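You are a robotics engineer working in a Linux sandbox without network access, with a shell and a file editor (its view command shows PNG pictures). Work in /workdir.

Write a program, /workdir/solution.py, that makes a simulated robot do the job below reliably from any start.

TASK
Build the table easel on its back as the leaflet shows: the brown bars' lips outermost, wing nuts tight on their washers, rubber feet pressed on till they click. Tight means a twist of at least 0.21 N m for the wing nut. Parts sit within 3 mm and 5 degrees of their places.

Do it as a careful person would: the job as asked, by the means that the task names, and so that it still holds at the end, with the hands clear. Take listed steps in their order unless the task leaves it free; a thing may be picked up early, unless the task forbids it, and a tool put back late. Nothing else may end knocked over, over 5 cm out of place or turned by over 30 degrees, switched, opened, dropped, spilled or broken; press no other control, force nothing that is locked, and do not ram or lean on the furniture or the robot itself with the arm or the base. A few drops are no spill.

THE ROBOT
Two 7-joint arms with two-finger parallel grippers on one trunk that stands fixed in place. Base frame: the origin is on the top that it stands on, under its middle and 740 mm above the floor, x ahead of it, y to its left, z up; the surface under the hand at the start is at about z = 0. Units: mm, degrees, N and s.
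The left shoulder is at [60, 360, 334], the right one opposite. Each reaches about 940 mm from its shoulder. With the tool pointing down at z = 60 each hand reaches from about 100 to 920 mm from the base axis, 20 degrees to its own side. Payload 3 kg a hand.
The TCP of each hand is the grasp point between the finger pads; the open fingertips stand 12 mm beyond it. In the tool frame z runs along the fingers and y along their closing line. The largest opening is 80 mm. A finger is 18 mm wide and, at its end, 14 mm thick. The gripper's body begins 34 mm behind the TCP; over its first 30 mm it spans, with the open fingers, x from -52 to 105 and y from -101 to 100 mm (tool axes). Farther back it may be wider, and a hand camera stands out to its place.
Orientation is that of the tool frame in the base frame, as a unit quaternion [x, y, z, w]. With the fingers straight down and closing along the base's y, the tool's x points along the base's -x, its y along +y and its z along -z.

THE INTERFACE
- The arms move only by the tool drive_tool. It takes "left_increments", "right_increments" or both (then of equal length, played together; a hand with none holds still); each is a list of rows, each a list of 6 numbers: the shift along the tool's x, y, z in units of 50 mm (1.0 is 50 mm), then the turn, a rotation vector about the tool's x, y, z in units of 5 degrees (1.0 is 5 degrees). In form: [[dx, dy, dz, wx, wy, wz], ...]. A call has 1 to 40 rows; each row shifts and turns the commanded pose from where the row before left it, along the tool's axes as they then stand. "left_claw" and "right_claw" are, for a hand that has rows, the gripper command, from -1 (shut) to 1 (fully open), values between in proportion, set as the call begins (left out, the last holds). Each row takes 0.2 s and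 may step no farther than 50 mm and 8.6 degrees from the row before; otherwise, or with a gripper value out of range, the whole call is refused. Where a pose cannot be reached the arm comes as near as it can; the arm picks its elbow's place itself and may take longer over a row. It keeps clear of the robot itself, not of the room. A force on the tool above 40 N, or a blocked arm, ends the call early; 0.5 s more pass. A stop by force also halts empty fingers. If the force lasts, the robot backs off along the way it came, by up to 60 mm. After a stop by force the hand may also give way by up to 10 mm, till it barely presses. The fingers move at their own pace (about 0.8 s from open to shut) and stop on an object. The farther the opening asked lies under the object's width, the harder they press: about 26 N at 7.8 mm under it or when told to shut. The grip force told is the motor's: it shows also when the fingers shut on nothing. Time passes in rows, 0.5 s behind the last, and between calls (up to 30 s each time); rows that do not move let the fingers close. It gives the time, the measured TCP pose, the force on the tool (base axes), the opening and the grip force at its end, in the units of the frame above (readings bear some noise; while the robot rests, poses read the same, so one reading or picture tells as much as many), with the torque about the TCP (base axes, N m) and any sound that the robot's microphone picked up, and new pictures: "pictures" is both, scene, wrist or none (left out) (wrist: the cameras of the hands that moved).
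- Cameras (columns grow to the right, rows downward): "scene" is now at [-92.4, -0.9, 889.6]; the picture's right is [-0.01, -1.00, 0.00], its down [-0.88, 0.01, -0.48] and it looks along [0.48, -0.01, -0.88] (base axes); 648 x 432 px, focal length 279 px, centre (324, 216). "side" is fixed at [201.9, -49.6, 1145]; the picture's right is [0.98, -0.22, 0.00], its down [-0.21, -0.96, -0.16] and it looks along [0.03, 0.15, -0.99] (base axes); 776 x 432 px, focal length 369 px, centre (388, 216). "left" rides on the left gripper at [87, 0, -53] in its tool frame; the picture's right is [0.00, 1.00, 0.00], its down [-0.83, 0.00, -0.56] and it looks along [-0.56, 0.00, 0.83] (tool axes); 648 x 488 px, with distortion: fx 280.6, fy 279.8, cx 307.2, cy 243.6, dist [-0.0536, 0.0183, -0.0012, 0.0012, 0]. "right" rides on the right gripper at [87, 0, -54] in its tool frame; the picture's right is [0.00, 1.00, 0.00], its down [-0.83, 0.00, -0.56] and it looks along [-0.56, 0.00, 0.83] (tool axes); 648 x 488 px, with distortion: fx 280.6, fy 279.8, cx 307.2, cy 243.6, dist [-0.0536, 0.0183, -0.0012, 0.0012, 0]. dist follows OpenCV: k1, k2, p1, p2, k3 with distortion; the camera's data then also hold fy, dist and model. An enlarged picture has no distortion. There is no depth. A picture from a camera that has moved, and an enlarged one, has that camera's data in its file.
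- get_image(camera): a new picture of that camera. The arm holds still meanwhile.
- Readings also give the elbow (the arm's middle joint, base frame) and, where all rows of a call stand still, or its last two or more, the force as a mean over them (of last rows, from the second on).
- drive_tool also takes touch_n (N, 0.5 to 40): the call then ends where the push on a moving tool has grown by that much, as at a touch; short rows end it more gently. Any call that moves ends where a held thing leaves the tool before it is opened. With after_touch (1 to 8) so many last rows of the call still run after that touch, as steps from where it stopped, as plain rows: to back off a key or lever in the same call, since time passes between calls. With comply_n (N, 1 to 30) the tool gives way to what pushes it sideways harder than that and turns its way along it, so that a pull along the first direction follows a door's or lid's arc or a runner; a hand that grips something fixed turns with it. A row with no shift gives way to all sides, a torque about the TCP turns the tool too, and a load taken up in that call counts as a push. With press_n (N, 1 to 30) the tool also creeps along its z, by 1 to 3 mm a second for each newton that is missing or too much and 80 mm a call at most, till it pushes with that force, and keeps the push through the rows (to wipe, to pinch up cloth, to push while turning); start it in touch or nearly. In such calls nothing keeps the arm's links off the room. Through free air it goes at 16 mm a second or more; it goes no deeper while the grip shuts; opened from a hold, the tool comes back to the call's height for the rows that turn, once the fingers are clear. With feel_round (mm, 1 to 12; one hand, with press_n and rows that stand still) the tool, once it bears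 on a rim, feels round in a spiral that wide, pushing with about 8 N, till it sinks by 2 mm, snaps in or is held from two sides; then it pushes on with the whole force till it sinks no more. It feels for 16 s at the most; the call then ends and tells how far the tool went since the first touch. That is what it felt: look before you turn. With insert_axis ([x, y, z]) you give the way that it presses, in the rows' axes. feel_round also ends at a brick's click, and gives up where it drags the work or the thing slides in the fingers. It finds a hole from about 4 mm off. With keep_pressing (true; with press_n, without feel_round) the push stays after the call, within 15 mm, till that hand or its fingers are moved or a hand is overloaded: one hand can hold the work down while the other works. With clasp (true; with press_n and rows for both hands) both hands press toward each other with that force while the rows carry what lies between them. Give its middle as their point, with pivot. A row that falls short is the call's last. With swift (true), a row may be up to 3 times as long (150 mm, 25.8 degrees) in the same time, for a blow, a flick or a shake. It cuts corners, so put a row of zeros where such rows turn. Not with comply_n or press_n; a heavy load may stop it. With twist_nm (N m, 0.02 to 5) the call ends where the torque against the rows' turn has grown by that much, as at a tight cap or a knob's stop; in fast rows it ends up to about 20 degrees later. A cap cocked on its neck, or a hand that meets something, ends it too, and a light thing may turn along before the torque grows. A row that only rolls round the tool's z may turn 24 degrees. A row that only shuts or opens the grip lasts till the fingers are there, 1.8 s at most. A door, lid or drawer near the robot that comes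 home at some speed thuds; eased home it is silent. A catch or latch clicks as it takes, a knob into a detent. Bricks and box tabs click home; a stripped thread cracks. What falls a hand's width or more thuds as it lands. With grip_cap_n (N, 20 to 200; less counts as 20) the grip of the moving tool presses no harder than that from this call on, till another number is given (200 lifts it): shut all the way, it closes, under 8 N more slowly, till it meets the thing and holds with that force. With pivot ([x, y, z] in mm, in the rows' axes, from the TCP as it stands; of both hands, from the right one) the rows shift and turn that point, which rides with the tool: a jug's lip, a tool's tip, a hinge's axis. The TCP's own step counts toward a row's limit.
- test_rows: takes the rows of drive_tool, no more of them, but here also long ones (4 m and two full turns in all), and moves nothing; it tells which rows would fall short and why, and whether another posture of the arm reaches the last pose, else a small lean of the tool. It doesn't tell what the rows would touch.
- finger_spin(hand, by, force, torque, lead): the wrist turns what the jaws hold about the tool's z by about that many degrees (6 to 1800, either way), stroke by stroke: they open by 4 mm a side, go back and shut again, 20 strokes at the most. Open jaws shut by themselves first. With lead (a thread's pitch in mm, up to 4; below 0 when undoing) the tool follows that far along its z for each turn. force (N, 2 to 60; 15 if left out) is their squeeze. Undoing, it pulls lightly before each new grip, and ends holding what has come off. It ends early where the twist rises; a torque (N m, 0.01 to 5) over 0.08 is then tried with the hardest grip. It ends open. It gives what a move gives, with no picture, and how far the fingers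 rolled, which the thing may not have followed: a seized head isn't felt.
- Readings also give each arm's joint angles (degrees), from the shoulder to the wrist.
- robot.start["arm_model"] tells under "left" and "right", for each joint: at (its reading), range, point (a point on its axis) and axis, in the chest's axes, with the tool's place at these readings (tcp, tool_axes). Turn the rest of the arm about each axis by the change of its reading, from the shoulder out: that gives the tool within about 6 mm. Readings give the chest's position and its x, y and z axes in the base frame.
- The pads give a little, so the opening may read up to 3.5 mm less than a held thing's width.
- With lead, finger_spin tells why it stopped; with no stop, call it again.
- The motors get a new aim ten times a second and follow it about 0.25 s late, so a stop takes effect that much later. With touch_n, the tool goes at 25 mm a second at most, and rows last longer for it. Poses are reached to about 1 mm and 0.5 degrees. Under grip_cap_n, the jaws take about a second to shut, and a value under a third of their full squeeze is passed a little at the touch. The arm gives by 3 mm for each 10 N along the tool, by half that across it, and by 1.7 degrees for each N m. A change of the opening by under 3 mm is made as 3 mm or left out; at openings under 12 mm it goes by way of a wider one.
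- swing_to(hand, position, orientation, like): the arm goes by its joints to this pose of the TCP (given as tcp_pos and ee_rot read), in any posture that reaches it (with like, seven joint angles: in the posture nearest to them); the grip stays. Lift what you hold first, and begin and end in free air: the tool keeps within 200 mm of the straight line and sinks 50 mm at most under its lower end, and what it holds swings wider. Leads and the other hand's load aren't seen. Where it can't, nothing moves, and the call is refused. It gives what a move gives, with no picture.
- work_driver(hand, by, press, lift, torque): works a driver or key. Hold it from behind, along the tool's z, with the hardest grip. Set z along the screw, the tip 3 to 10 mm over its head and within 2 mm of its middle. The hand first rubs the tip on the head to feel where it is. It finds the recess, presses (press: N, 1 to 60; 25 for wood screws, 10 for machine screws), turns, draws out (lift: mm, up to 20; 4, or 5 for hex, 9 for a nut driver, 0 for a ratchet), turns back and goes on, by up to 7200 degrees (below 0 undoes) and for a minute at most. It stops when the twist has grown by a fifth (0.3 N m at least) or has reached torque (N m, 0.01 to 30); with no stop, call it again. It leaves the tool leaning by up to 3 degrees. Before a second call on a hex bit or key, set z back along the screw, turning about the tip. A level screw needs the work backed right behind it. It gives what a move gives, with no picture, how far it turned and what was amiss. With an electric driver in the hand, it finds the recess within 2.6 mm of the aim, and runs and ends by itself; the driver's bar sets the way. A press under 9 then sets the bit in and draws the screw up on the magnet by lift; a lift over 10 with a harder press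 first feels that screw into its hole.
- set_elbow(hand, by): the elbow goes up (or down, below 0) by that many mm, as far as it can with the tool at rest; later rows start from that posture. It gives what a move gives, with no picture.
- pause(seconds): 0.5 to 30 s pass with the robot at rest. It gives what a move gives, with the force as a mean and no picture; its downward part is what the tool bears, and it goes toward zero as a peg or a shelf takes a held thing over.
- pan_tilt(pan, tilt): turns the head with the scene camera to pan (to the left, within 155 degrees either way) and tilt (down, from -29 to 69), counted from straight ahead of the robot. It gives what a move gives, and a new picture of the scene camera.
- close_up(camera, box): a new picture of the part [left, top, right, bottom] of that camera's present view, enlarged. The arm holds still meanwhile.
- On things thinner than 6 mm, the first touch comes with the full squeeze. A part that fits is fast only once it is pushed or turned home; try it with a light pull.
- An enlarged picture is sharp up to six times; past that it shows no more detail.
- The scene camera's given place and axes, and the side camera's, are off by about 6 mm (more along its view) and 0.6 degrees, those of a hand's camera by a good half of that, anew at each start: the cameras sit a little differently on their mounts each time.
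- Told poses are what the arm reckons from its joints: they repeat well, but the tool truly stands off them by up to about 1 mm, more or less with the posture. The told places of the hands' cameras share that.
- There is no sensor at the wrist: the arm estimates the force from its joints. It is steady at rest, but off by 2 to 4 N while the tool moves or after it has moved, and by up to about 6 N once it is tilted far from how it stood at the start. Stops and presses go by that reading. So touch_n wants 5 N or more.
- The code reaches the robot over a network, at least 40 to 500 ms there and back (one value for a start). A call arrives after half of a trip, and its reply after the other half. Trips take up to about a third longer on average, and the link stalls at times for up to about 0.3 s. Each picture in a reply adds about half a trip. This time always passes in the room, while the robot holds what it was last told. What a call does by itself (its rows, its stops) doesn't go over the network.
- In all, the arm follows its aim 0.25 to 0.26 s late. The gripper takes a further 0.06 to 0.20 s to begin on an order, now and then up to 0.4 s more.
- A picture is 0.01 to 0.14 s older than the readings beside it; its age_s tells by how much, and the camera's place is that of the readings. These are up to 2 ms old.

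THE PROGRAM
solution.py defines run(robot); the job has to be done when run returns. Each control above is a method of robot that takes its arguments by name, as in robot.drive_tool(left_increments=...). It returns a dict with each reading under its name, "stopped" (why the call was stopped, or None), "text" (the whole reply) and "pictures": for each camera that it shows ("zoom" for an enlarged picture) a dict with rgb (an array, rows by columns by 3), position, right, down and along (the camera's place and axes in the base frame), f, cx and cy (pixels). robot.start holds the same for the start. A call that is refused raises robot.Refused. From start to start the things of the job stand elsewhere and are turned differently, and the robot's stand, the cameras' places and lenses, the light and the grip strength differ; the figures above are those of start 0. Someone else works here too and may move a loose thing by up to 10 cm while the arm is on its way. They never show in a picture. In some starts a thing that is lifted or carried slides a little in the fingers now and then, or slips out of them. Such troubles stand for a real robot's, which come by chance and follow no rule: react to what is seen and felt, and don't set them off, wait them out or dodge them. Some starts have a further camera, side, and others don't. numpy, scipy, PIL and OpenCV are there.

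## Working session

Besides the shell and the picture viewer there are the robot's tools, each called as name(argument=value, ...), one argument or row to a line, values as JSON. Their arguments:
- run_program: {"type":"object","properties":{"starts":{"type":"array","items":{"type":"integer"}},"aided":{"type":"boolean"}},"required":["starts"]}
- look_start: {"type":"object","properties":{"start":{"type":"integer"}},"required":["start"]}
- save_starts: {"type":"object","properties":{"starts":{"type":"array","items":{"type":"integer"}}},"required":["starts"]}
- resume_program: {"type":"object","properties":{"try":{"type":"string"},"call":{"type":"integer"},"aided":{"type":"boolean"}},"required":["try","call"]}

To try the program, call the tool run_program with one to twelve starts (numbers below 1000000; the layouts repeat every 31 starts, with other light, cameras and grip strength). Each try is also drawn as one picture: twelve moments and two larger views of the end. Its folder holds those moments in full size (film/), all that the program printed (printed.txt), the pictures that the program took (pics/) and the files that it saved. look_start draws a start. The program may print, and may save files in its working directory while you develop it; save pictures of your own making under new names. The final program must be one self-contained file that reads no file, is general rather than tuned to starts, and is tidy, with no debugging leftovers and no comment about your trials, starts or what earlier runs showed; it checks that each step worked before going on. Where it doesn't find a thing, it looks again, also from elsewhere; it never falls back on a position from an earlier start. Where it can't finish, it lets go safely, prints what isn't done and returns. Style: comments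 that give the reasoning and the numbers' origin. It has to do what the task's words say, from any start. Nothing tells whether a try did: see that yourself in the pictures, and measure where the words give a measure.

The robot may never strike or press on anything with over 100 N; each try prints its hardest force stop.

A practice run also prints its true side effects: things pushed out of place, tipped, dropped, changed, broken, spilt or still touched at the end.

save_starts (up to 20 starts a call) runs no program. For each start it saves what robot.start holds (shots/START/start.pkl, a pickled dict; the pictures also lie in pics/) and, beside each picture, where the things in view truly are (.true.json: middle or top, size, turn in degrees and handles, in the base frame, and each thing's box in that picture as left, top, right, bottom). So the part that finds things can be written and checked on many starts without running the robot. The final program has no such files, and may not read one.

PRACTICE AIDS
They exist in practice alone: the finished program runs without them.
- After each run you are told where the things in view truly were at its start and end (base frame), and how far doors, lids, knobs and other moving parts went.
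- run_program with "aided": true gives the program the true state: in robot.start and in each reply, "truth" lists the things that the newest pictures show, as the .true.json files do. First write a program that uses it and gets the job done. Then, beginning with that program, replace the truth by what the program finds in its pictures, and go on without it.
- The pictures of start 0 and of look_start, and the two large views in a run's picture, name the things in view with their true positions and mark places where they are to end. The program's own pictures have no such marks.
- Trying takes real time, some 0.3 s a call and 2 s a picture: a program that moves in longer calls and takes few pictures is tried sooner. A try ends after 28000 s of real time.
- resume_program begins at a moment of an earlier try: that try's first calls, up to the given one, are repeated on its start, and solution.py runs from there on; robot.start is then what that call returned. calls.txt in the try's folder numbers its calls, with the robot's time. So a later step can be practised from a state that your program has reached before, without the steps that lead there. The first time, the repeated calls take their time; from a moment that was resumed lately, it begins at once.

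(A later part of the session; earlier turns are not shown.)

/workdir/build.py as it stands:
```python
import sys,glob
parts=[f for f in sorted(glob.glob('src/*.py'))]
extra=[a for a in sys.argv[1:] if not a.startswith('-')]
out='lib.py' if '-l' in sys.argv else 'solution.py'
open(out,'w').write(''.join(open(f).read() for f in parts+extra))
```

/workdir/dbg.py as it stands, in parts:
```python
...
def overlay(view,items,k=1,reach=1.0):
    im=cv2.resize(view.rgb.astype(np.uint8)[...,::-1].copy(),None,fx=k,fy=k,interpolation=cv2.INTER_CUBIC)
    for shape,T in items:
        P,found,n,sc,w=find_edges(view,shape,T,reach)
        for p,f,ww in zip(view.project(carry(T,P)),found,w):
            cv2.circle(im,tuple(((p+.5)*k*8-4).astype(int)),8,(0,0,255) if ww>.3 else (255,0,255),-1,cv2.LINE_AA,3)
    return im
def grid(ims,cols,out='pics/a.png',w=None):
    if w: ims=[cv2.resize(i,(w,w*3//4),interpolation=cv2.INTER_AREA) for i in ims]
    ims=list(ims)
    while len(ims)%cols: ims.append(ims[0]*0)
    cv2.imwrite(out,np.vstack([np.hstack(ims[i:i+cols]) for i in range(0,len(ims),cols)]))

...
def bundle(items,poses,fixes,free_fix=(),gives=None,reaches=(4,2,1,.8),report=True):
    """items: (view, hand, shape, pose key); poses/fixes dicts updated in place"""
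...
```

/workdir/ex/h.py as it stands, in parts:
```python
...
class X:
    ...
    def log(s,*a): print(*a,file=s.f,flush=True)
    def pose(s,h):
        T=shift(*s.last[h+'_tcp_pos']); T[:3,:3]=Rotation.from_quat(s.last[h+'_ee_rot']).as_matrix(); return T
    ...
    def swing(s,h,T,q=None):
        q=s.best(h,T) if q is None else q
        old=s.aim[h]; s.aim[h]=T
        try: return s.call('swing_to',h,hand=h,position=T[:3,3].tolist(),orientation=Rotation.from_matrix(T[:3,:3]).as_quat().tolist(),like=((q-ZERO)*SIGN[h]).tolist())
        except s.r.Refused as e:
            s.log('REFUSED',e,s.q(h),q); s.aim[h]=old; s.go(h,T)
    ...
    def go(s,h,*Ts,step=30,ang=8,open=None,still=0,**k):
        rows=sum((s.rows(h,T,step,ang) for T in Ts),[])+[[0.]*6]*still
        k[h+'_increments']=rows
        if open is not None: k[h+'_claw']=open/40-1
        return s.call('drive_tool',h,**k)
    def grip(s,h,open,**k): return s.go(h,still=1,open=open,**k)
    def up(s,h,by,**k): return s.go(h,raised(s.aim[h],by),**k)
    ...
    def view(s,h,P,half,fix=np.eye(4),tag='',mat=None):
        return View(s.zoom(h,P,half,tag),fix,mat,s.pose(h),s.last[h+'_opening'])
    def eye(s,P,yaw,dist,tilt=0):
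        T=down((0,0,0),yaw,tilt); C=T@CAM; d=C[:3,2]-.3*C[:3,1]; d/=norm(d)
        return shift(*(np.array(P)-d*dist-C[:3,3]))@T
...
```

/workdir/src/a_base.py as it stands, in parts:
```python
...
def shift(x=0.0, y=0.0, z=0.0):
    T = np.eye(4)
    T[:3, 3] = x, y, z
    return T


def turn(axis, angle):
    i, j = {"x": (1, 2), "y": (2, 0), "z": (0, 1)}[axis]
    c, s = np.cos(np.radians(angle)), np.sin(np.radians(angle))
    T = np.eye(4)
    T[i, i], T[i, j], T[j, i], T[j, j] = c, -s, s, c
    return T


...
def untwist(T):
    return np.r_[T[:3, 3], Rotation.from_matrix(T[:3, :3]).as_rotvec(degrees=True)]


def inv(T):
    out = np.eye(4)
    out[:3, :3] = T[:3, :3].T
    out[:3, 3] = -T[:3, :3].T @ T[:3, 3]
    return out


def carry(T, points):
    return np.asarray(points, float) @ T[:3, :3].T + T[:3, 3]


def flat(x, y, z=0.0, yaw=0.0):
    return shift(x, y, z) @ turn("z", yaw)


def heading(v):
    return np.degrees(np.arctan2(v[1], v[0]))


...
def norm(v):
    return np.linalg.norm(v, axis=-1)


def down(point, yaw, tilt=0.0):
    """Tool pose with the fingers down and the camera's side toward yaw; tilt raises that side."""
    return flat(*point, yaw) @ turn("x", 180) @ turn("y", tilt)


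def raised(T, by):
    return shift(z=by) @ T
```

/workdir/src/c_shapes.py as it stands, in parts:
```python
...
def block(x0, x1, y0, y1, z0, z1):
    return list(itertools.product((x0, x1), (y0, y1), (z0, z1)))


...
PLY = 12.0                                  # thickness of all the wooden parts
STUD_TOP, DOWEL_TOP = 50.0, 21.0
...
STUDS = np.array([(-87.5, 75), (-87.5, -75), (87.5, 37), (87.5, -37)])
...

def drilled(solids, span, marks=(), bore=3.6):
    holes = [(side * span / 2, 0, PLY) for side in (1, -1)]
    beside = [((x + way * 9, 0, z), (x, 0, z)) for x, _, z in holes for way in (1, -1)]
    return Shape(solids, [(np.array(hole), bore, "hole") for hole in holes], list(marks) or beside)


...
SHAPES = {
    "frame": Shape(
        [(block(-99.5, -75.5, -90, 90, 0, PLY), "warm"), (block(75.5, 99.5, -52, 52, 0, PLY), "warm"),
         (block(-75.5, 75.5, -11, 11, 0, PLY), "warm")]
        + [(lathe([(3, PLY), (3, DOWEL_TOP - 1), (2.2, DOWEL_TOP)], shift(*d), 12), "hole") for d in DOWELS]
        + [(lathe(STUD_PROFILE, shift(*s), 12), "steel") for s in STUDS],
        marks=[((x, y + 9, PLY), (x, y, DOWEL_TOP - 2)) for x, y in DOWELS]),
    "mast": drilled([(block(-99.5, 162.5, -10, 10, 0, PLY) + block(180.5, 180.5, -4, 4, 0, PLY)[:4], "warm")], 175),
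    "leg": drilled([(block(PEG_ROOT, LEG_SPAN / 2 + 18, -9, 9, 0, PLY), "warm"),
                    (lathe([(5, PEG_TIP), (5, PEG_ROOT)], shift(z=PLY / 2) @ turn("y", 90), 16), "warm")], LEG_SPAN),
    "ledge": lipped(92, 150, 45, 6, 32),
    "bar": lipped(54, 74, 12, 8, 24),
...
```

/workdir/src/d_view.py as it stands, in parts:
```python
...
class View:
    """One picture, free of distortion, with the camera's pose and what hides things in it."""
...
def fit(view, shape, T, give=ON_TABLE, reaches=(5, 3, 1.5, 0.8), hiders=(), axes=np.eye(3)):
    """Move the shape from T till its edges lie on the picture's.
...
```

View /workdir/pics/a.png

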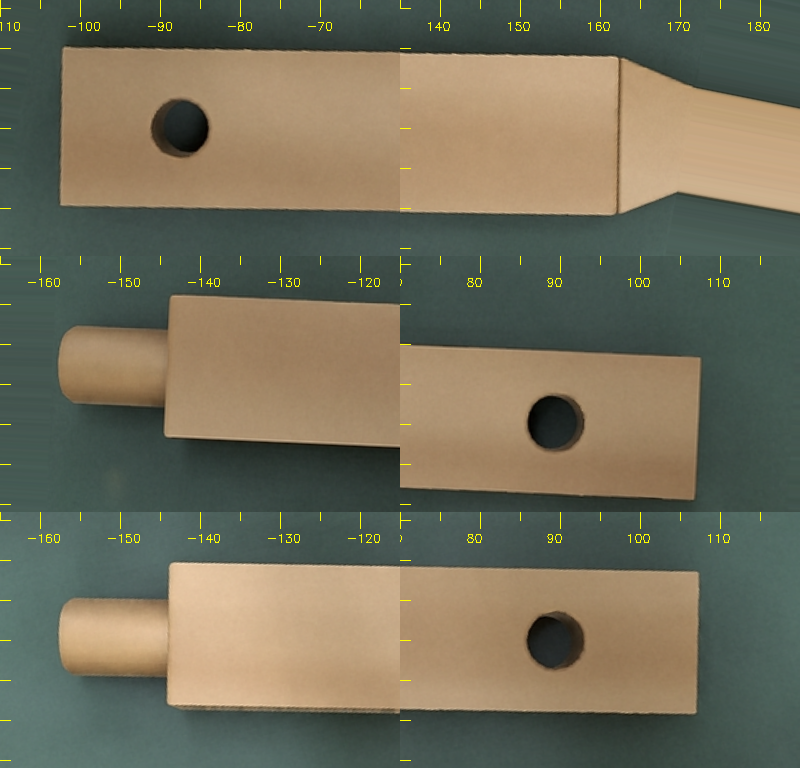

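```bash
cd /workdir && python3 - <<'EOF'
s=open('src/c_shapes.py').read()
s=s.replace("block(-99.5, 162.5, -10, 10, 0, PLY) + block(180.5, 180.5, -4, 4, 0, PLY)[:4]","block(-102.5, 162.5, -10, 10, 0, PLY) + block(177.5, 177.5, -5, 5, 0, PLY)[:4]")
s=s.replace("bore=3.6","bore=3.55")
open('src/c_shapes.py','w').write(s)
import pickle,numpy as np
f=pickle.load(open('fix0.pkl','rb'))
open('ex/fix0.py','w').write('FIX={'+','.join(f"'{h}':np.array({np.round(m,6).tolist()})" for h,m in f.items())+'}\n')
EOF
cat > ex/sk.py <<'EOF'
def leg_place(side):
    a,b=(STUDS[0],STUDS[2]) if side>0 else (STUDS[1],STUDS[3])
    return flat(*(a+b)/2,PLY,heading(b-a))
PLACES={'mast':flat(0,0,PLY),'leg+':leg_place(1),'leg-':leg_place(-1),'ledge':flat(-87.5,0,24,90),'bar':flat(87.5,0,24,-90)}
def settle(x,h,T,tol=.25):
    for i in range(4):
        e=T[:3,3]-x.pose(h)[:3,3]; e[2]=0
        if norm(e)<tol: break
        x.go(h,shift(*(.6*e))@x.aim[h])
def solids(shape,T): return [carry(T,s) for s in shape.solids]
def stick(x,h,kind,T0,place,F,G,built,flip=False,shapes=None):
    sh=SHAPES[kind]
    yaw=heading((T0@G)[:,0])
    x.swing(h,x.eye(carry(T0,(0,0,6)),yaw,260,15)); x.grip(h,40)
    v=x.view(h,carry(T0,sh.middle),sh.radius*1.2,FIX[h],kind)
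    best=(None,0)
    for T1 in [T0@turn('z',a) for a in (0,-2.5,2.5)]+([T0@turn('z',180)] if flip else []):
        T,s=fit(v,sh,T1,reaches=(8,5,3,1.5,.8))
        if s>best[1]: best=(T,s)
    T,s=best; x.log('part',T[:3,3],heading(T[:,0]),s)
    if T[:3,0]@T0[:3,0]<0: G=turn('z',180)@G
    x.go(h,raised(T@G,50)); x.go(h,T@G,step=12); x.grip(h,0)
    held=inv(x.pose(h))@T
    x.up(h,90,step=20)
    tool=F@place@inv(held); top=(DOWEL_TOP if kind=='mast' else STUD_TOP)-place[2,3]
    x.swing(h,raised(tool,75))
    x.go(h,raised(tool,top+25))
    v=x.view(h,carry(x.pose(h),(30,0,0)),300,FIX[h],kind+' hover',mat=v.mat)
    T,s=fit(v,sh,x.pose(h)@held,give=np.array([10,3,1,1,1,2.]),reaches=(3,1.5,.8,.5),axes=(x.pose(h)@held)[:3,:3])
    x.log('in hand',untwist(inv(x.pose(h)@held)@T),s); held=inv(x.pose(h))@T
    F2,s=fit(v,SHAPES['frame'],F,give=np.array([10,10,1,0,0,3.]),reaches=(3,1.5,.8),hiders=solids(sh,T)+built)
    x.log('frame',untwist(inv(F)@F2),s)
    x.pics[-1]['items']=[(kind,T),('frame',F2)]
    tool=F2@place@inv(held)
    x.go(h,raised(tool,top+2.5),step=10); settle(x,h,tool)
    x.go(h,raised(x.aim[h],-top-2.5-4),step=3,touch_n=6)
    x.log('left to go',x.pose(h)[2,3]-tool[2,3])
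    x.aim[h]=x.pose(h)
    x.grip(h,x.last[h+'_opening']+14); x.up(h,80)
    v=x.view(h,carry(F,place[:3,3]),300,FIX[h],kind+' done',mat=v.mat)
    built+=solids(sh,F@place)
    return F2@shift(z=-F2[2,3])
EOF
cat > ex/p2.py <<'EOF'
def main(x):
    F=flat(290,129,0,-91); built=[]
    x.up('left',200)
    F=stick(x,'left','mast',flat(449.6,482.5,0,-170.4),PLACES['mast'],F,down((30,0,14),0),built)
    F=stick(x,'left','leg',flat(379,415.5,0,0.3),PLACES['leg+'],F,down((-25,0,14),180),built)
    F=stick(x,'left','leg',flat(394.4,337.8,0,-13.9),PLACES['leg-'],F,down((-25,0,14),180),built)
    x.swing('left',down((350,520,400),180))
    F=stick(x,'right','ledge',flat(419,-198,0,-93),PLACES['ledge'],F,down((0,0,14),180),built,flip=True)
    F=stick(x,'right','bar',flat(482,-211,0,-108),PLACES['bar'],F,down((0,0,14),180),built,flip=True)
EOF
python3 build.py ex/h.py ex/fix0.py ex/sk.py ex/p2.py; cat > t.py <<'EOF'
from dbg import *
Z=pickle.load(open('runs/009_start0/zooms.pkl','rb'))
fix=pickle.load(open('fix0.pkl','rb'))['right']
ims=[]
for i in (11,12,13):
    v=View(Z[i][1],fix); it=[]
    for k,T0 in (('ledge',flat(419,-198,0,-93)),('bar',flat(482,-211,0,-108))):
        r=[fit(v,SHAPES[k],T0@turn('z',a),reaches=(5,3,1.5,.8)) for a in (0,180)]; print(k,[(heading(T[:,0]),s) for T,s in r])
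        it.append((SHAPES[k],max(r,key=lambda a:a[1])[0]))
    ims.append(overlay(v,it))
grid(ims,3)
EOF
python3 t.py
```

```text
ledge [(np.float64(-93.492774531706), 0.539700266010639), (np.float64(86.4925333616152), 0.7168141592920354)]
bar [(np.float64(-108.35655241428087), 0.8939096189998276), (np.float64(71.63695808408265), 0.7103480496212136)]
ledge [(np.float64(-93.46001282398015), 0.699962919411202), (np.float64(86.54240276186384), 0.8262416002457305)]
bar [(np.float64(-108.43919326985676), 0.8793532338308458), (np.float64(71.60566304007894), 0.6905341741457508)]
ledge [(np.float64(-93.76363565917694), 0.631000282248865), (np.float64(86.27257011622434), 0.7188405797101449)]
bar [(np.float64(-108.21986481653086), 0.914179104477612), (np.float64(71.81560353729067), 0.7253896531032686)]
```

View /workdir/pics/a.png

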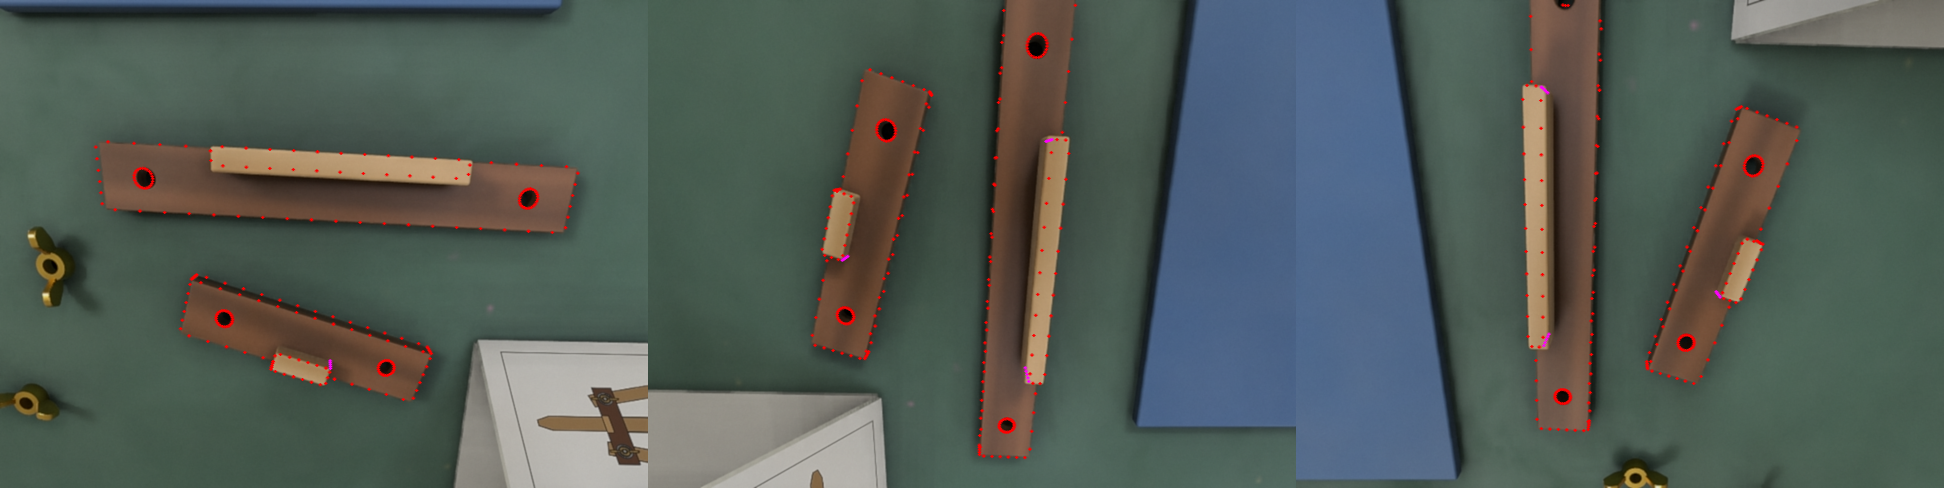

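```bash
cd /workdir && sed -i 's/lipped(92, 150, 45, 6, 32)/lipped(92, 150, 45, 8, 32)/' src/c_shapes.py && python3 build.py ex/h.py ex/fix0.py ex/sk.py ex/p2.py; cat > t.py <<'EOF'
from dbg import *
Z=pickle.load(open('runs/009_start0/zooms.pkl','rb'))
fixes=pickle.load(open('fix0.pkl','rb'))
items=[(View(Z[i][1]),'right',SHAPES[k],k) for i in (11,12,13) for k in ('ledge','bar')]
poses={'ledge':flat(419,-198,0,86.4),'bar':flat(482,-211,0,-108.3)}
bundle(items,poses,fixes,reaches=(3,2,1.5),report=4)
EOF
python3 t.py; grep -n "" runs/011_start0/calls.txt | sed -n 27,31p
```

```text
('bar', -1, -2, (-1, -1, 0)) 6 model-too-big -0.06 sd 0.23
('bar', -1, -2, (-1, 0, 0)) 12 model-too-big -0.01 sd 0.22
('bar', -1, -2, (-1, 1, 0)) 9 model-too-big 0.03 sd 0.14
('bar', -1, -2, (0, -1, 0)) 12 model-too-big -0.19 sd 0.16
('bar', -1, -2, (0, 1, 0)) 9 model-too-big -0.20 sd 0.19
('bar', -1, -2, (1, 0, 0)) 12 model-too-big -0.31 sd 0.12
('bar', -1, -2, (1, 1, 0)) 9 model-too-big -0.19 sd 0.29
('bar', -1, 2, (-1, -1, 0)) 6 model-too-big -0.41 sd 0.19
('bar', -1, 2, (-1, 0, 0)) 12 model-too-big -0.30 sd 0.09
('bar', -1, 2, (-1, 1, 0)) 9 model-too-big -0.30 sd 0.04
('bar', -1, 2, (0, -1, 0)) 12 model-too-big -0.13 sd 0.19
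('bar', -1, 2, (0, 1, 0)) 9 model-too-big -0.21 sd 0.21
('bar', -1, 2, (1, 0, 0)) 12 model-too-big -0.01 sd 0.12
('bar', -1, 2, (1, 1, 0)) 9 model-too-big -0.05 sd 0.19
('bar', 0, (-1, 0, 0), (0, -1, 0)) 15 model-too-big 0.76 sd 0.29
('bar', 0, (0, -1, 0), (0, 0, -1)) 39 model-too-big 0.50 sd 0.24
('bar', 0, (0, 0, 1), (-1, 0, 0)) 18 model-too-big 0.33 sd 0.23
('bar', 0, (0, 0, 1), (0, -1, 0)) 39 model-too-big 0.01 sd 0.21
('bar', 0, (0, 0, 1), (0, 1, 0)) 30 model-too-big 0.15 sd 0.23
('bar', 0, (0, 0, 1), (1, 0, 0)) 18 model-too-big 0.39 sd 0.10
('bar', 0, (1, 0, 0), (0, -1, 0)) 15 model-too-big 0.67 sd 0.18
('bar', 1, (0, 0, 1), (-1, 0, 0)) 9 model-too-big 0.05 sd 0.18
('bar', 1, (0, 0, 1), (0, -1, 0)) 18 model-too-big -0.22 sd 0.19
('bar', 1, (0, 0, 1), (0, 1, 0)) 18 model-too-big 0.16 sd 0.19
('bar', 1, (0, 0, 1), (1, 0, 0)) 9 model-too-big -0.05 sd 0.51
('bar', 1, (0, 1, 0), (-1, 0, 0)) 5 model-too-big 0.42 sd 0.08
('bar', 1, (0, 1, 0), (1, 0, 0)) 10 model-too-big 0.35 sd 0.26
('ledge', -1, -4, (-1, -1, 0)) 6 model-too-big 0.01 sd 0.31
('ledge', -1, -4, (-1, 0, 0)) 12 model-too-big 0.14 sd 0.26
('ledge', -1, -4, (-1, 1, 0)) 9 model-too-big -0.06 sd 0.13
('ledge', -1, -4, (0, -1, 0)) 12 model-too-big -0.02 sd 0.17
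('ledge', -1, -4, (0, 1, 0)) 9 model-too-big -0.19 sd 0.15
('ledge', -1, -4, (1, 0, 0)) 12 model-too-big -0.32 sd 0.16
('ledge', -1, -4, (1, 1, 0)) 9 model-too-big -0.38 sd 0.20
('ledge', -1, 4, (-1, -1, 0)) 4 model-too-big -0.35 sd 0.25
('ledge', -1, 4, (-1, 0, 0)) 8 model-too-big -0.61 sd 0.21
('ledge', -1, 4, (-1, 1, 0)) 6 model-too-big -0.48 sd 0.13
('ledge', -1, 4, (0, -1, 0)) 8 model-too-big 0.01 sd 0.16
('ledge', -1, 4, (0, 1, 0)) 6 model-too-big -0.16 sd 0.18
('ledge', -1, 4, (1, 0, 0)) 11 model-too-big 0.49 sd 0.42
('ledge', -1, 4, (1, 1, 0)) 7 model-too-big 0.40 sd 0.48
('ledge', 0, (-1, 0, 0), (0, -1, 0)) 5 model-too-big 0.50 sd 0.13
('ledge', 0, (0, -1, 0), (0, 0, -1)) 36 model-too-big 0.30 sd 0.33
('ledge', 0, (0, 0, 1), (-1, 0, 0)) 12 model-too-big 0.46 sd 0.25
('ledge', 0, (0, 0, 1), (0, -1, 0)) 54 model-too-big -0.02 sd 0.25
('ledge', 0, (0, 0, 1), (0, 1, 0)) 24 model-too-big 0.21 sd 0.26
('ledge', 0, (0, 0, 1), (1, 0, 0)) 12 model-too-big 0.79 sd 0.34
('ledge', 0, (1, 0, 0), (0, -1, 0)) 5 model-too-big 0.76 sd 0.11
('ledge', 1, (0, 0, 1), (-1, 0, 0)) 9 model-too-big -0.80 sd 0.18
('ledge', 1, (0, 0, 1), (0, -1, 0)) 33 model-too-big -0.22 sd 0.24
('ledge', 1, (0, 0, 1), (0, 1, 0)) 33 model-too-big -0.01 sd 0.24
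('ledge', 1, (0, 0, 1), (1, 0, 0)) 9 model-too-big -0.37 sd 0.09
27:27 47.5 s swing_to
28:28 47.7 s close_up
29:29 52.5 s swing_to
30:30 55.7 s swing_to
31:31 55.9 s close_up
```

resume_program(
  try="011_start0",
  call=30,
  aided=true,
)

```text
start 0: the program ran to its end; ended at 197 s after 91 calls; force stops 0; side effects: none; picture: runs/012_start0/film.png
truly, at the start (base frame, mm): easel back frame middle [207.0, 146.0, 25.0], turned -34.0 degrees; easel leg middle [370.0, 345.0, 6.0], turned -11.0 degrees; easel leg middle [354.0, 415.0, 6.0], turned 3.0 degrees; easel mast middle [413.0, 478.0, 6.0], turned -170.0 degrees; canvas ledge middle [419.0, -198.0, 16.0], turned -93.0 degrees; top clamp bar middle [482.0, -211.0, 12.0], turned -108.0 degrees; wing nut middle [512.0, -343.0, 9.0], turned -103.0 degrees; wing nut middle [450.0, -319.0, 9.0], turned -179.0 degrees; wing nut middle [207.0, -368.0, 9.0], turned 138.0 degrees; rubber foot middle [102.0, -181.0, 10.0], turned 97.0 degrees; rubber foot middle [187.0, -60.0, 10.0], turned 169.0 degrees; easel leaflet middle [582.0, 74.0, 133.0], turned -91.0 degrees; fittings board middle [290.0, -220.0, 9.0], turned -90.0 degrees
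truly, at the end (base frame, mm): easel back frame middle [291.0, 129.0, 25.0], turned -91.0 degrees; easel leg middle [230.0, 155.0, 20.0], turned -96.0 degrees; easel leg middle [353.0, 154.0, 20.0], turned -83.0 degrees; easel mast middle [291.0, 92.0, 20.0], turned -91.0 degrees; canvas ledge middle [292.0, 217.0, 42.0], turned 179.0 degrees; top clamp bar middle [290.0, 42.0, 38.0], turned 179.0 degrees; easel washer middle [242.0, -142.0, 18.0], turned 90.0 degrees; easel washer middle [242.0, -194.0, 18.0], turned 90.0 degrees; wing nut middle [379.0, -18.0, 9.0], turned -94.0 degrees; wing nut middle [450.0, -319.0, 9.0], turned -179.0 degrees; wing nut middle [207.0, -368.0, 9.0], turned 138.0 degrees; rubber foot middle [102.0, -181.0, 10.0], turned 97.0 degrees; rubber foot middle [187.0, -60.0, 10.0], turned 169.0 degrees; fittings board middle [290.0, -220.0, 9.0], turned -90.0 degrees; easel leaflet middle [586.0, 75.0, 133.0], turned -90.0 degrees; black paint pan middle [303.0, 609.0, 6.0], turned -92.0 degrees
```

```bash
cd /workdir && cut -c1-200 $(ls -d runs/* | tail -1)/log.txt | grep -v swing_to
```

```text
1 57.8 drive_tool l [290.3  57.6 360.2] err [-0.7   0.6   0.   -0.17  0.01 -0.08] F [-0.4 -0.5  0.1] M [ 0.19 -0.06  0.02] open 80.0 0.0  
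3 61.1 drive_tool l [508.6 492.8 191.6] err [ 0.62  0.43  0.03  0.13 -0.11  0.1 ] F [ 0.3 -1.1 -0.1] M [ 0.08  0.08 -0.19] open 40.0 0.1  
4 zoom 0 mast
part [449.45 482.93   0.  ] -171.23954637998693 1.0
5 63.4 drive_tool l [420.4 478.8  64.4] err [ 0.6   0.44  0.4  -0.11 -0.12  0.07] F [-0.3 -0.8  2.4] M [ 0.36  0.18 -0.06] open 40.0 0.1  
6 65.1 drive_tool l [420.  478.5  14.1] err [ 0.2   0.14  0.1  -0.   -0.    0.07] F [ 0.2 -0.5  2.8] M [ 0.02  0.05 -0.18] open 40.0 0.1  
7 66.4 drive_tool l [419.8 478.5  14.2] err [-0.    0.14  0.2  -0.   -0.    0.07] F [ 0.4 -0.2  2.7] M [-0.1   0.05 -0.19] open 19.2 26.1  
8 68.1 drive_tool l [419.8 478.1 103.8] err [-0.   -0.26 -0.2  -0.11 -0.01  0.07] F [-1.2 -2.3 -1.5] M [ 0.33 -0.05 -0.12] open 19.2 26.1  
10 73.3 drive_tool l [289.9  99.8  60.2] err [ 0.56  0.77  0.    0.16 -0.   -0.29] F [-0.9 -0.5 -0.2] M [ 0.21  0.2  -0.07] open 19.2 26.1  
11 zoom 1 mast hover
in hand [ 0.61  1.46 -0.23 -0.03 -0.05 -0.22] 0.9672619047619048
frame [-0.51  1.71  0.44  0.    0.    0.05] 0.8058049044007171
12 74.9 drive_tool l [289.6 101.   38.2] err [-0.14  0.88 -0.14  0.11  0.03  0.01] F [-1.2 -0.7  2. ] M [ 0.05 -0.08 -0.12] open 19.2 26.2  
13 75.8 drive_tool l [289.9 100.   38.2] err [ 0.08  0.4  -0.14  0.11  0.03  0.01] F [-1.1  0.4  2.1] M [-0.01 -0.06 -0.01] open 19.2 25.9  
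14 77.7 drive_tool l [290.1 100.   28.1] err [0.28 0.4  5.26 0.11 0.03 0.01] F [-1.1 -1.   2. ] M [ 0.07  0.06 -0.04] open 19.2 26.2 STOP stopped in row 6 (left hand): the force on the tool changed by
left to go 1.2575348996172266
15 79.1 drive_tool l [290.  100.   28.1] err [-0.1  0.   0.   0.   0.   0. ] F [-0.8 -1.   1.7] M [ 0.12  0.05 -0.02] open 33.2 0.1  
16 80.4 drive_tool l [289.6 100.2 108.4] err [-0.5   0.2   0.3  -0.16  0.    0.  ] F [-0.5 -1.2 -0.8] M [ 0.08  0.09 -0.19] open 33.2 0.1  
17 zoom 2 mast done
19 85.3 drive_tool l [439.1 416.5 191.9] err [ 0.89  0.69  0.33  0.05 -0.07  0.04] F [-0.4 -2.7  0.5] M [ 0.29  0.01 -0.21] open 40.2 0.1  
20 zoom 3 leg
part [379.01 414.25   0.  ] -0.7907048366104439 1.0
21 87.7 drive_tool l [354.5 414.9  63.8] err [ 0.48  0.31 -0.2  -0.   -0.11 -0.13] F [ 1.7 -0.9  1.8] M [ 0.02  0.26 -0.03] open 40.2 0.0  
22 89.4 drive_tool l [354.4 414.8  14. ] err [ 0.38  0.21  0.   -0.   -0.11 -0.13] F [ 1.4 -0.4  1.3] M [0.14 0.24 0.02] open 40.2 0.0  
23 90.7 drive_tool l [354.3 414.8  14. ] err [ 0.28  0.21  0.   -0.   -0.11 -0.13] F [ 1.5 -0.4  1.3] M [0.14 0.28 0.01] open 17.2 26.3  
24 92.5 drive_tool l [355.  414.6 104. ] err [ 0.98  0.01  0.   -0.    0.   -0.13] F [ 0.5 -0.5 -0.1] M [ 0.1   0.33 -0.05] open 17.2 25.9  
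26 95.6 drive_tool l [354.6 153.1  89.5] err [ 1.04  0.53  0.5  -0.07 -0.17  0.  ] F [-0.8 -0.4  1.1] M [ 0.08  0.22 -0.09] open 17.2 26.3  
27 zoom 4 leg hover
in hand [ 1.26 -1.28 -0.75 -0.03 -0.04 -0.33] 0.9786543473601341
frame [ 0.14 -2.31  0.69  0.    0.   -0.06] 0.8220636027830618
28 97.2 drive_tool l [353.1 153.3  68.2] err [ 0.45 -0.07  0.24 -0.1  -0.13 -0.27] F [-0.2 -1.1  1.8] M [ 0.07  0.08 -0.1 ] open 17.2 26.4  
29 98.1 drive_tool l [353.  153.5  68.3] err [ 0.62  0.09  0.34 -0.1  -0.13 -0.27] F [-0.2 -1.1  1.8] M [ 0.07  0.08 -0.1 ] open 17.2 26.0  
30 99.0 drive_tool l [352.1 153.6  68.3] err [-0.07  0.27  0.34 -0.1  -0.13 -0.27] F [-0.2 -0.8  1.2] M [ 0.24  0.15 -0.19] open 17.2 25.5  
31 100.0 drive_tool l [353.2 153.8  68.2] err [ 0.7   0.61  0.24 -0.1  -0.13 -0.27] F [-0.1  0.7  0.5] M [ 0.09  0.21 -0.16] open 17.2 26.2  
32 101.0 drive_tool l [352.1 153.8  68. ] err [-0.07  0.87  0.04 -0.1  -0.13 -0.27] F [-0.8 -0.1  1.3] M [ 0.19 -0.01 -0.17] open 17.2 25.9  
33 104.8 drive_tool l [352.4 153.4  28. ] err [ 0.23  0.47  4.54 -0.1  -0.13 -0.27] F [-0.4 -1.2  2.3] M [ 0.2   0.03 -0.04] open 17.2 25.9 STOP stopped in row 15 (left hand): the force on the tool ch
left to go 0.5364159140156772
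34 105.9 drive_tool l [352.4 153.4  28. ] err [0. 0. 0. 0. 0. 0.] F [-0.5 -1.4  2.3] M [ 0.21  0.02 -0.04] open 31.2 0.1  
35 107.2 drive_tool l [352.5 153.  108.2] err [ 0.1  -0.4   0.2  -0.16  0.02 -0.  ] F [-0.2 -1.  -0.3] M [ 0.24  0.2  -0.22] open 31.2 0.1  
36 zoom 5 leg done
38 111.8 drive_tool l [452.2 323.  191. ] err [ 0.32 -0.58 -0.57  0.23 -0.2  -0.04] F [ 0.3 -2.7  0.8] M [ 0.42  0.02 -0.21] open 40.2 0.1  
39 zoom 6 leg
part [394.23 338.21   0.  ] -14.8989258570892 1.0
40 114.1 drive_tool l [369.7 344.   63.4] err [-0.37 -0.63 -0.6  -0.23  0.03 -0.05] F [ 1.3 -0.3  0.2] M [ 0.2   0.09 -0.04] open 40.2 0.0  
41 115.8 drive_tool l [369.8 343.9  13.8] err [-0.27 -0.73 -0.2  -0.21  0.14 -0.05] F [-1.1 -0.8  3.1] M [ 0.15  0.   -0.08] open 40.2 0.2  
42 117.1 drive_tool l [369.8 344.   13.9] err [-0.27 -0.63 -0.1  -0.21  0.14 -0.05] F [-1.1 -0.9  3.2] M [ 0.18  0.03 -0.09] open 17.2 25.8  
43 118.8 drive_tool l [369.6 344.  103.7] err [-0.47 -0.63 -0.3  -0.21  0.14 -0.05] F [-0.3 -2.  -2.3] M [ 0.31 -0.04 -0.11] open 17.2 26.1  
REFUSED it found no way there; nothing moved [  -3.7   -7.7    0.8 -172.    -0.2  164.2   57.3] [   1.82   15.82  -61.91 -151.49 -145.84  204.98 -147.  ]
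44 122.6 drive_tool l [227.7 155.  101. ] err [-0.15  0.16  0.1   0.17  0.17 -0.  ] F [ 0.3  0.1 -0.6] M [ 0.26  0.1  -0.16] open 17.2 25.8  
45 123.5 drive_tool l [227.7 154.8  89. ] err [-0.15 -0.04  0.1   0.17  0.17  0.09] F [ 1.4 -0.9  3.2] M [ 0.13  0.28 -0.14] open 17.2 26.3  
46 zoom 7 leg hover
in hand [ 1.32 -1.77 -0.26  0.02 -0.1  -0.29] 0.9382716049382717
frame [ 2.04  0.81  0.32  0.    0.   -0.4 ] 0.9131029413346154
47 125.1 drive_tool l [230.3 154.4  66.7] err [ 0.13 -0.41 -0.32  0.16  0.06  0.2 ] F [ 0.4 -0.7  2.1] M [ 0.06  0.15 -0.21] open 17.2 25.8  
48 126.0 drive_tool l [230.1 154.5  66.8] err [ 0.01 -0.55 -0.22  0.07  0.14  0.2 ] F [ 0.4 -0.6  2. ] M [ 0.05  0.14 -0.21] open 17.2 26.4  
49 126.9 drive_tool l [230.2 154.5  66.8] err [ 0.07 -0.74 -0.22  0.07  0.14  0.2 ] F [ 0.4 -0.6  2.1] M [ 0.05  0.15 -0.21] open 17.2 26.0  
50 127.9 drive_tool l [230.4 155.4  66.9] err [ 0.28 -0.02 -0.12  0.07  0.14  0.2 ] F [ 0.6 -1.1  2.1] M [ 0.25  0.06 -0.13] open 17.2 25.5  
51 128.8 drive_tool l [230.4 155.3  66.9] err [ 0.42  0.23 -0.12  0.07  0.14  0.2 ] F [ 0.6 -1.2  2.1] M [ 0.25  0.06 -0.13] open 17.2 25.9  
52 132.5 drive_tool l [229.8 154.4  28. ] err [-0.18 -0.67  5.48 -0.07 -0.04  0.2 ] F [-0.5 -1.1  1.3] M [ 0.25 -0.11 -0.08] open 17.2 26.2 STOP stopped in row 15 (left hand): the force on the tool ch
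left to go 1.4759738922545296
53 133.6 drive_tool l [229.8 154.5  27.9] err [ 0.   0.1 -0.1  0.   0.   0. ] F [-0.6 -0.9  0.9] M [ 0.18 -0.11 -0.07] open 31.2 0.1  
54 134.9 drive_tool l [229.8 154.9 108. ] err [0.  0.5 0.  0.  0.  0. ] F [ 1.3 -1.8 -1. ] M [ 0.29  0.36 -0.08] open 31.2 0.0  
55 zoom 8 leg done
58 142.9 drive_tool r [ 416.  -257.1  191.4] err [ 0.1   0.03 -0.17  0.04  0.16 -0.08] F [ 0.7 -1.  -1.2] M [-0.03 -0.1  -0.06] open 39.8 0.2  
59 zoom 9 ledge
part [ 418.85 -197.38    0.  ] 86.48796310430349 0.7500478850470649
60 145.0 drive_tool r [ 418.4 -196.8   64.3] err [-0.45  0.58  0.3  -0.17 -0.16 -0.05] F [ 0.5 -1.4 -0.6] M [-0.11  0.04  0.05] open 39.8 0.1  
61 146.7 drive_tool r [ 418.4 -196.6   13.9] err [-0.45  0.78 -0.1  -0.   -0.16 -0.05] F [-0.1 -0.4  0. ] M [-0.18 -0.03 -0.01] open 39.8 0.1  
62 147.8 drive_tool r [ 418.4 -196.7   14.1] err [-0.45  0.68  0.1  -0.   -0.16 -0.05] F [-0.5 -0.5  1.1] M [ 0.   -0.04  0.04] open 23.6 25.4  
63 149.5 drive_tool r [ 418.2 -197.5  103.8] err [-0.65 -0.12 -0.2  -0.   -0.16 -0.05] F [ 1.6 -0.8 -2.2] M [0.03 0.13 0.11] open 23.6 26.1  
65 156.5 drive_tool r [293.1 215.9  89.7] err [ 0.11  0.63  0.6  -0.07 -0.11 -0.14] F [0.4 0.3 0.2] M [-0.11 -0.06  0.13] open 23.4 25.6  
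66 zoom 10 ledge hover
in hand [ 0.23  0.59 -1.72  0.33 -0.47 -0.91] 0.6073537882894519
frame [-2.22 -0.43 -0.61  0.    0.   -0.18] 0.7120664785441573
67 158.2 drive_tool r [292.7 217.1  67.3] err [-0.08  0.1  -0.41  0.14 -0.12  0.16] F [-0.7 -0.9 -1.9] M [-0.1  -0.14  0.09] open 23.4 25.9  
68 161.2 drive_tool r [292.7 217.3  40.4] err [-0.08  0.3   5.19  0.14 -0.12  0.16] F [0.3 0.  0. ] M [-0.15 -0.13 -0.09] open 23.4 25.5 STOP stopped in row 11 (right hand): the force on the tool chan
left to go 1.185090445781448
69 162.5 drive_tool r [292.7 217.3  40.3] err [ 0.   0.  -0.1  0.   0.   0. ] F [ 0.4  0.4 -0.6] M [-0.15 -0.07 -0.09] open 37.4 0.1  
70 163.8 drive_tool r [292.7 216.5 120.4] err [ 0.   -0.8   0.   -0.   -0.11  0.  ] F [ 0.6 -0.7 -2.1] M [-0.18  0.13 -0.06] open 37.4 0.0  
71 zoom 11 ledge done
73 171.2 drive_tool r [ 463.9 -267.3  191.5] err [ 0.2   0.01 -0.07  0.05 -0.02  0.03] F [ 0.   0.4 -1.7] M [0.06 0.01 0.06] open 40.4 0.2  
74 zoom 12 bar
part [ 481.85 -210.48    0.  ] -108.36702178330886 0.9077669902912622
75 173.5 drive_tool r [ 482.4 -210.3   64.6] err [ 0.55  0.18  0.6  -0.16  0.03  0.07] F [-0.6 -1.2 -0.3] M [0.1  0.   0.07] open 40.4 0.0  
76 175.2 drive_tool r [ 481.5 -210.3   14.3] err [-0.35  0.18  0.3   0.13 -0.19  0.14] F [-0.2 -0.3 -0.1] M [0.06 0.03 0.03] open 40.4 0.3  
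77 176.5 drive_tool r [ 481.3 -210.6   14.3] err [-0.55 -0.12  0.3   0.07 -0.09  0.14] F [ 0.7 -1.5 -0.8] M [ 0.01  0.16 -0.02] open 23.6 26.1  
78 178.3 drive_tool r [ 481.1 -210.7  104.1] err [-0.75 -0.22  0.1   0.    0.    0.14] F [ 0.6  0.6 -1.1] M [-0.15  0.08  0.06] open 23.6 25.2  
80 185.6 drive_tool r [286.6  42.4  89.2] err [-0.51 -0.17 -0.1  -0.28 -0.02 -0.15] F [-0.6 -0.7 -1.1] M [-0.19  0.1   0.02] open 23.6 26.0  
81 zoom 13 bar hover
in hand [-0.72 -1.4  -1.05  0.16 -0.24 -0.5 ] 0.8230238137801661
frame [-0.53  2.64 -0.34  0.    0.    0.05] 0.7636888593046515
82 187.3 drive_tool r [289.5  41.6  67.7] err [ 0.48  0.    0.19 -0.09 -0.12 -0.13] F [ 0.3  0.6 -0.3] M [-0.26  0.04 -0.01] open 23.6 26.4  
83 188.2 drive_tool r [288.2  41.8  67.6] err [-0.53  0.2   0.09  0.03 -0.12 -0.24] F [-0.2 -0.7 -0.6] M [-0.19 -0.1  -0.02] open 23.6 25.9  
84 189.2 drive_tool r [289.6  41.5  67.6] err [ 0.38  0.03  0.09  0.03 -0.12 -0.24] F [ 0.7 -1.8 -1.5] M [ 0.   -0.06 -0.05] open 23.6 26.0  
85 190.1 drive_tool r [288.4  41.6  67.5] err [-0.47  0.07 -0.01  0.03 -0.12 -0.24] F [ 0.9 -1.  -0.7] M [-0.01  0.01  0.02] open 23.6 26.3  
86 191.0 drive_tool r [289.5  41.5  67.4] err [ 0.26 -0.03 -0.11  0.03 -0.12 -0.24] F [ 0.2  0.1 -0.9] M [ 0.   -0.04 -0.03] open 23.6 26.2  
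87 193.9 drive_tool r [289.9  41.8  40.2] err [ 0.66  0.27  5.19  0.03 -0.12 -0.24] F [ 0.7 -0.3 -0.4] M [-0.16  0.08 -0.05] open 23.4 26.6 STOP stopped in row 11 (right hand): the force on the tool c
left to go 1.1919431990493408
88 195.2 drive_tool r [289.9  41.8  40.2] err [0. 0. 0. 0. 0. 0.] F [ 0.8 -0.4 -0.2] M [-0.16  0.09 -0.04] open 37.4 0.1  
89 196.5 drive_tool r [288.9  41.7 120.8] err [-1.  -0.1  0.6  0.   0.   0. ] F [ 0.2 -0.2 -1.9] M [-0.04  0.06 -0.03] open 37.4 0.1  
90 zoom 14 bar done
```

```bash
cd /workdir && cat > t.py <<'EOF'
from dbg import *
Z=pickle.load(open('runs/012_start0/zooms.pkl','rb'))
grid([Z[i]['pic']['rgb'][...,::-1] for i in (1,4,8,10,13,14)],3)
EOF
python3 t.py
```

```text
(no output)
```

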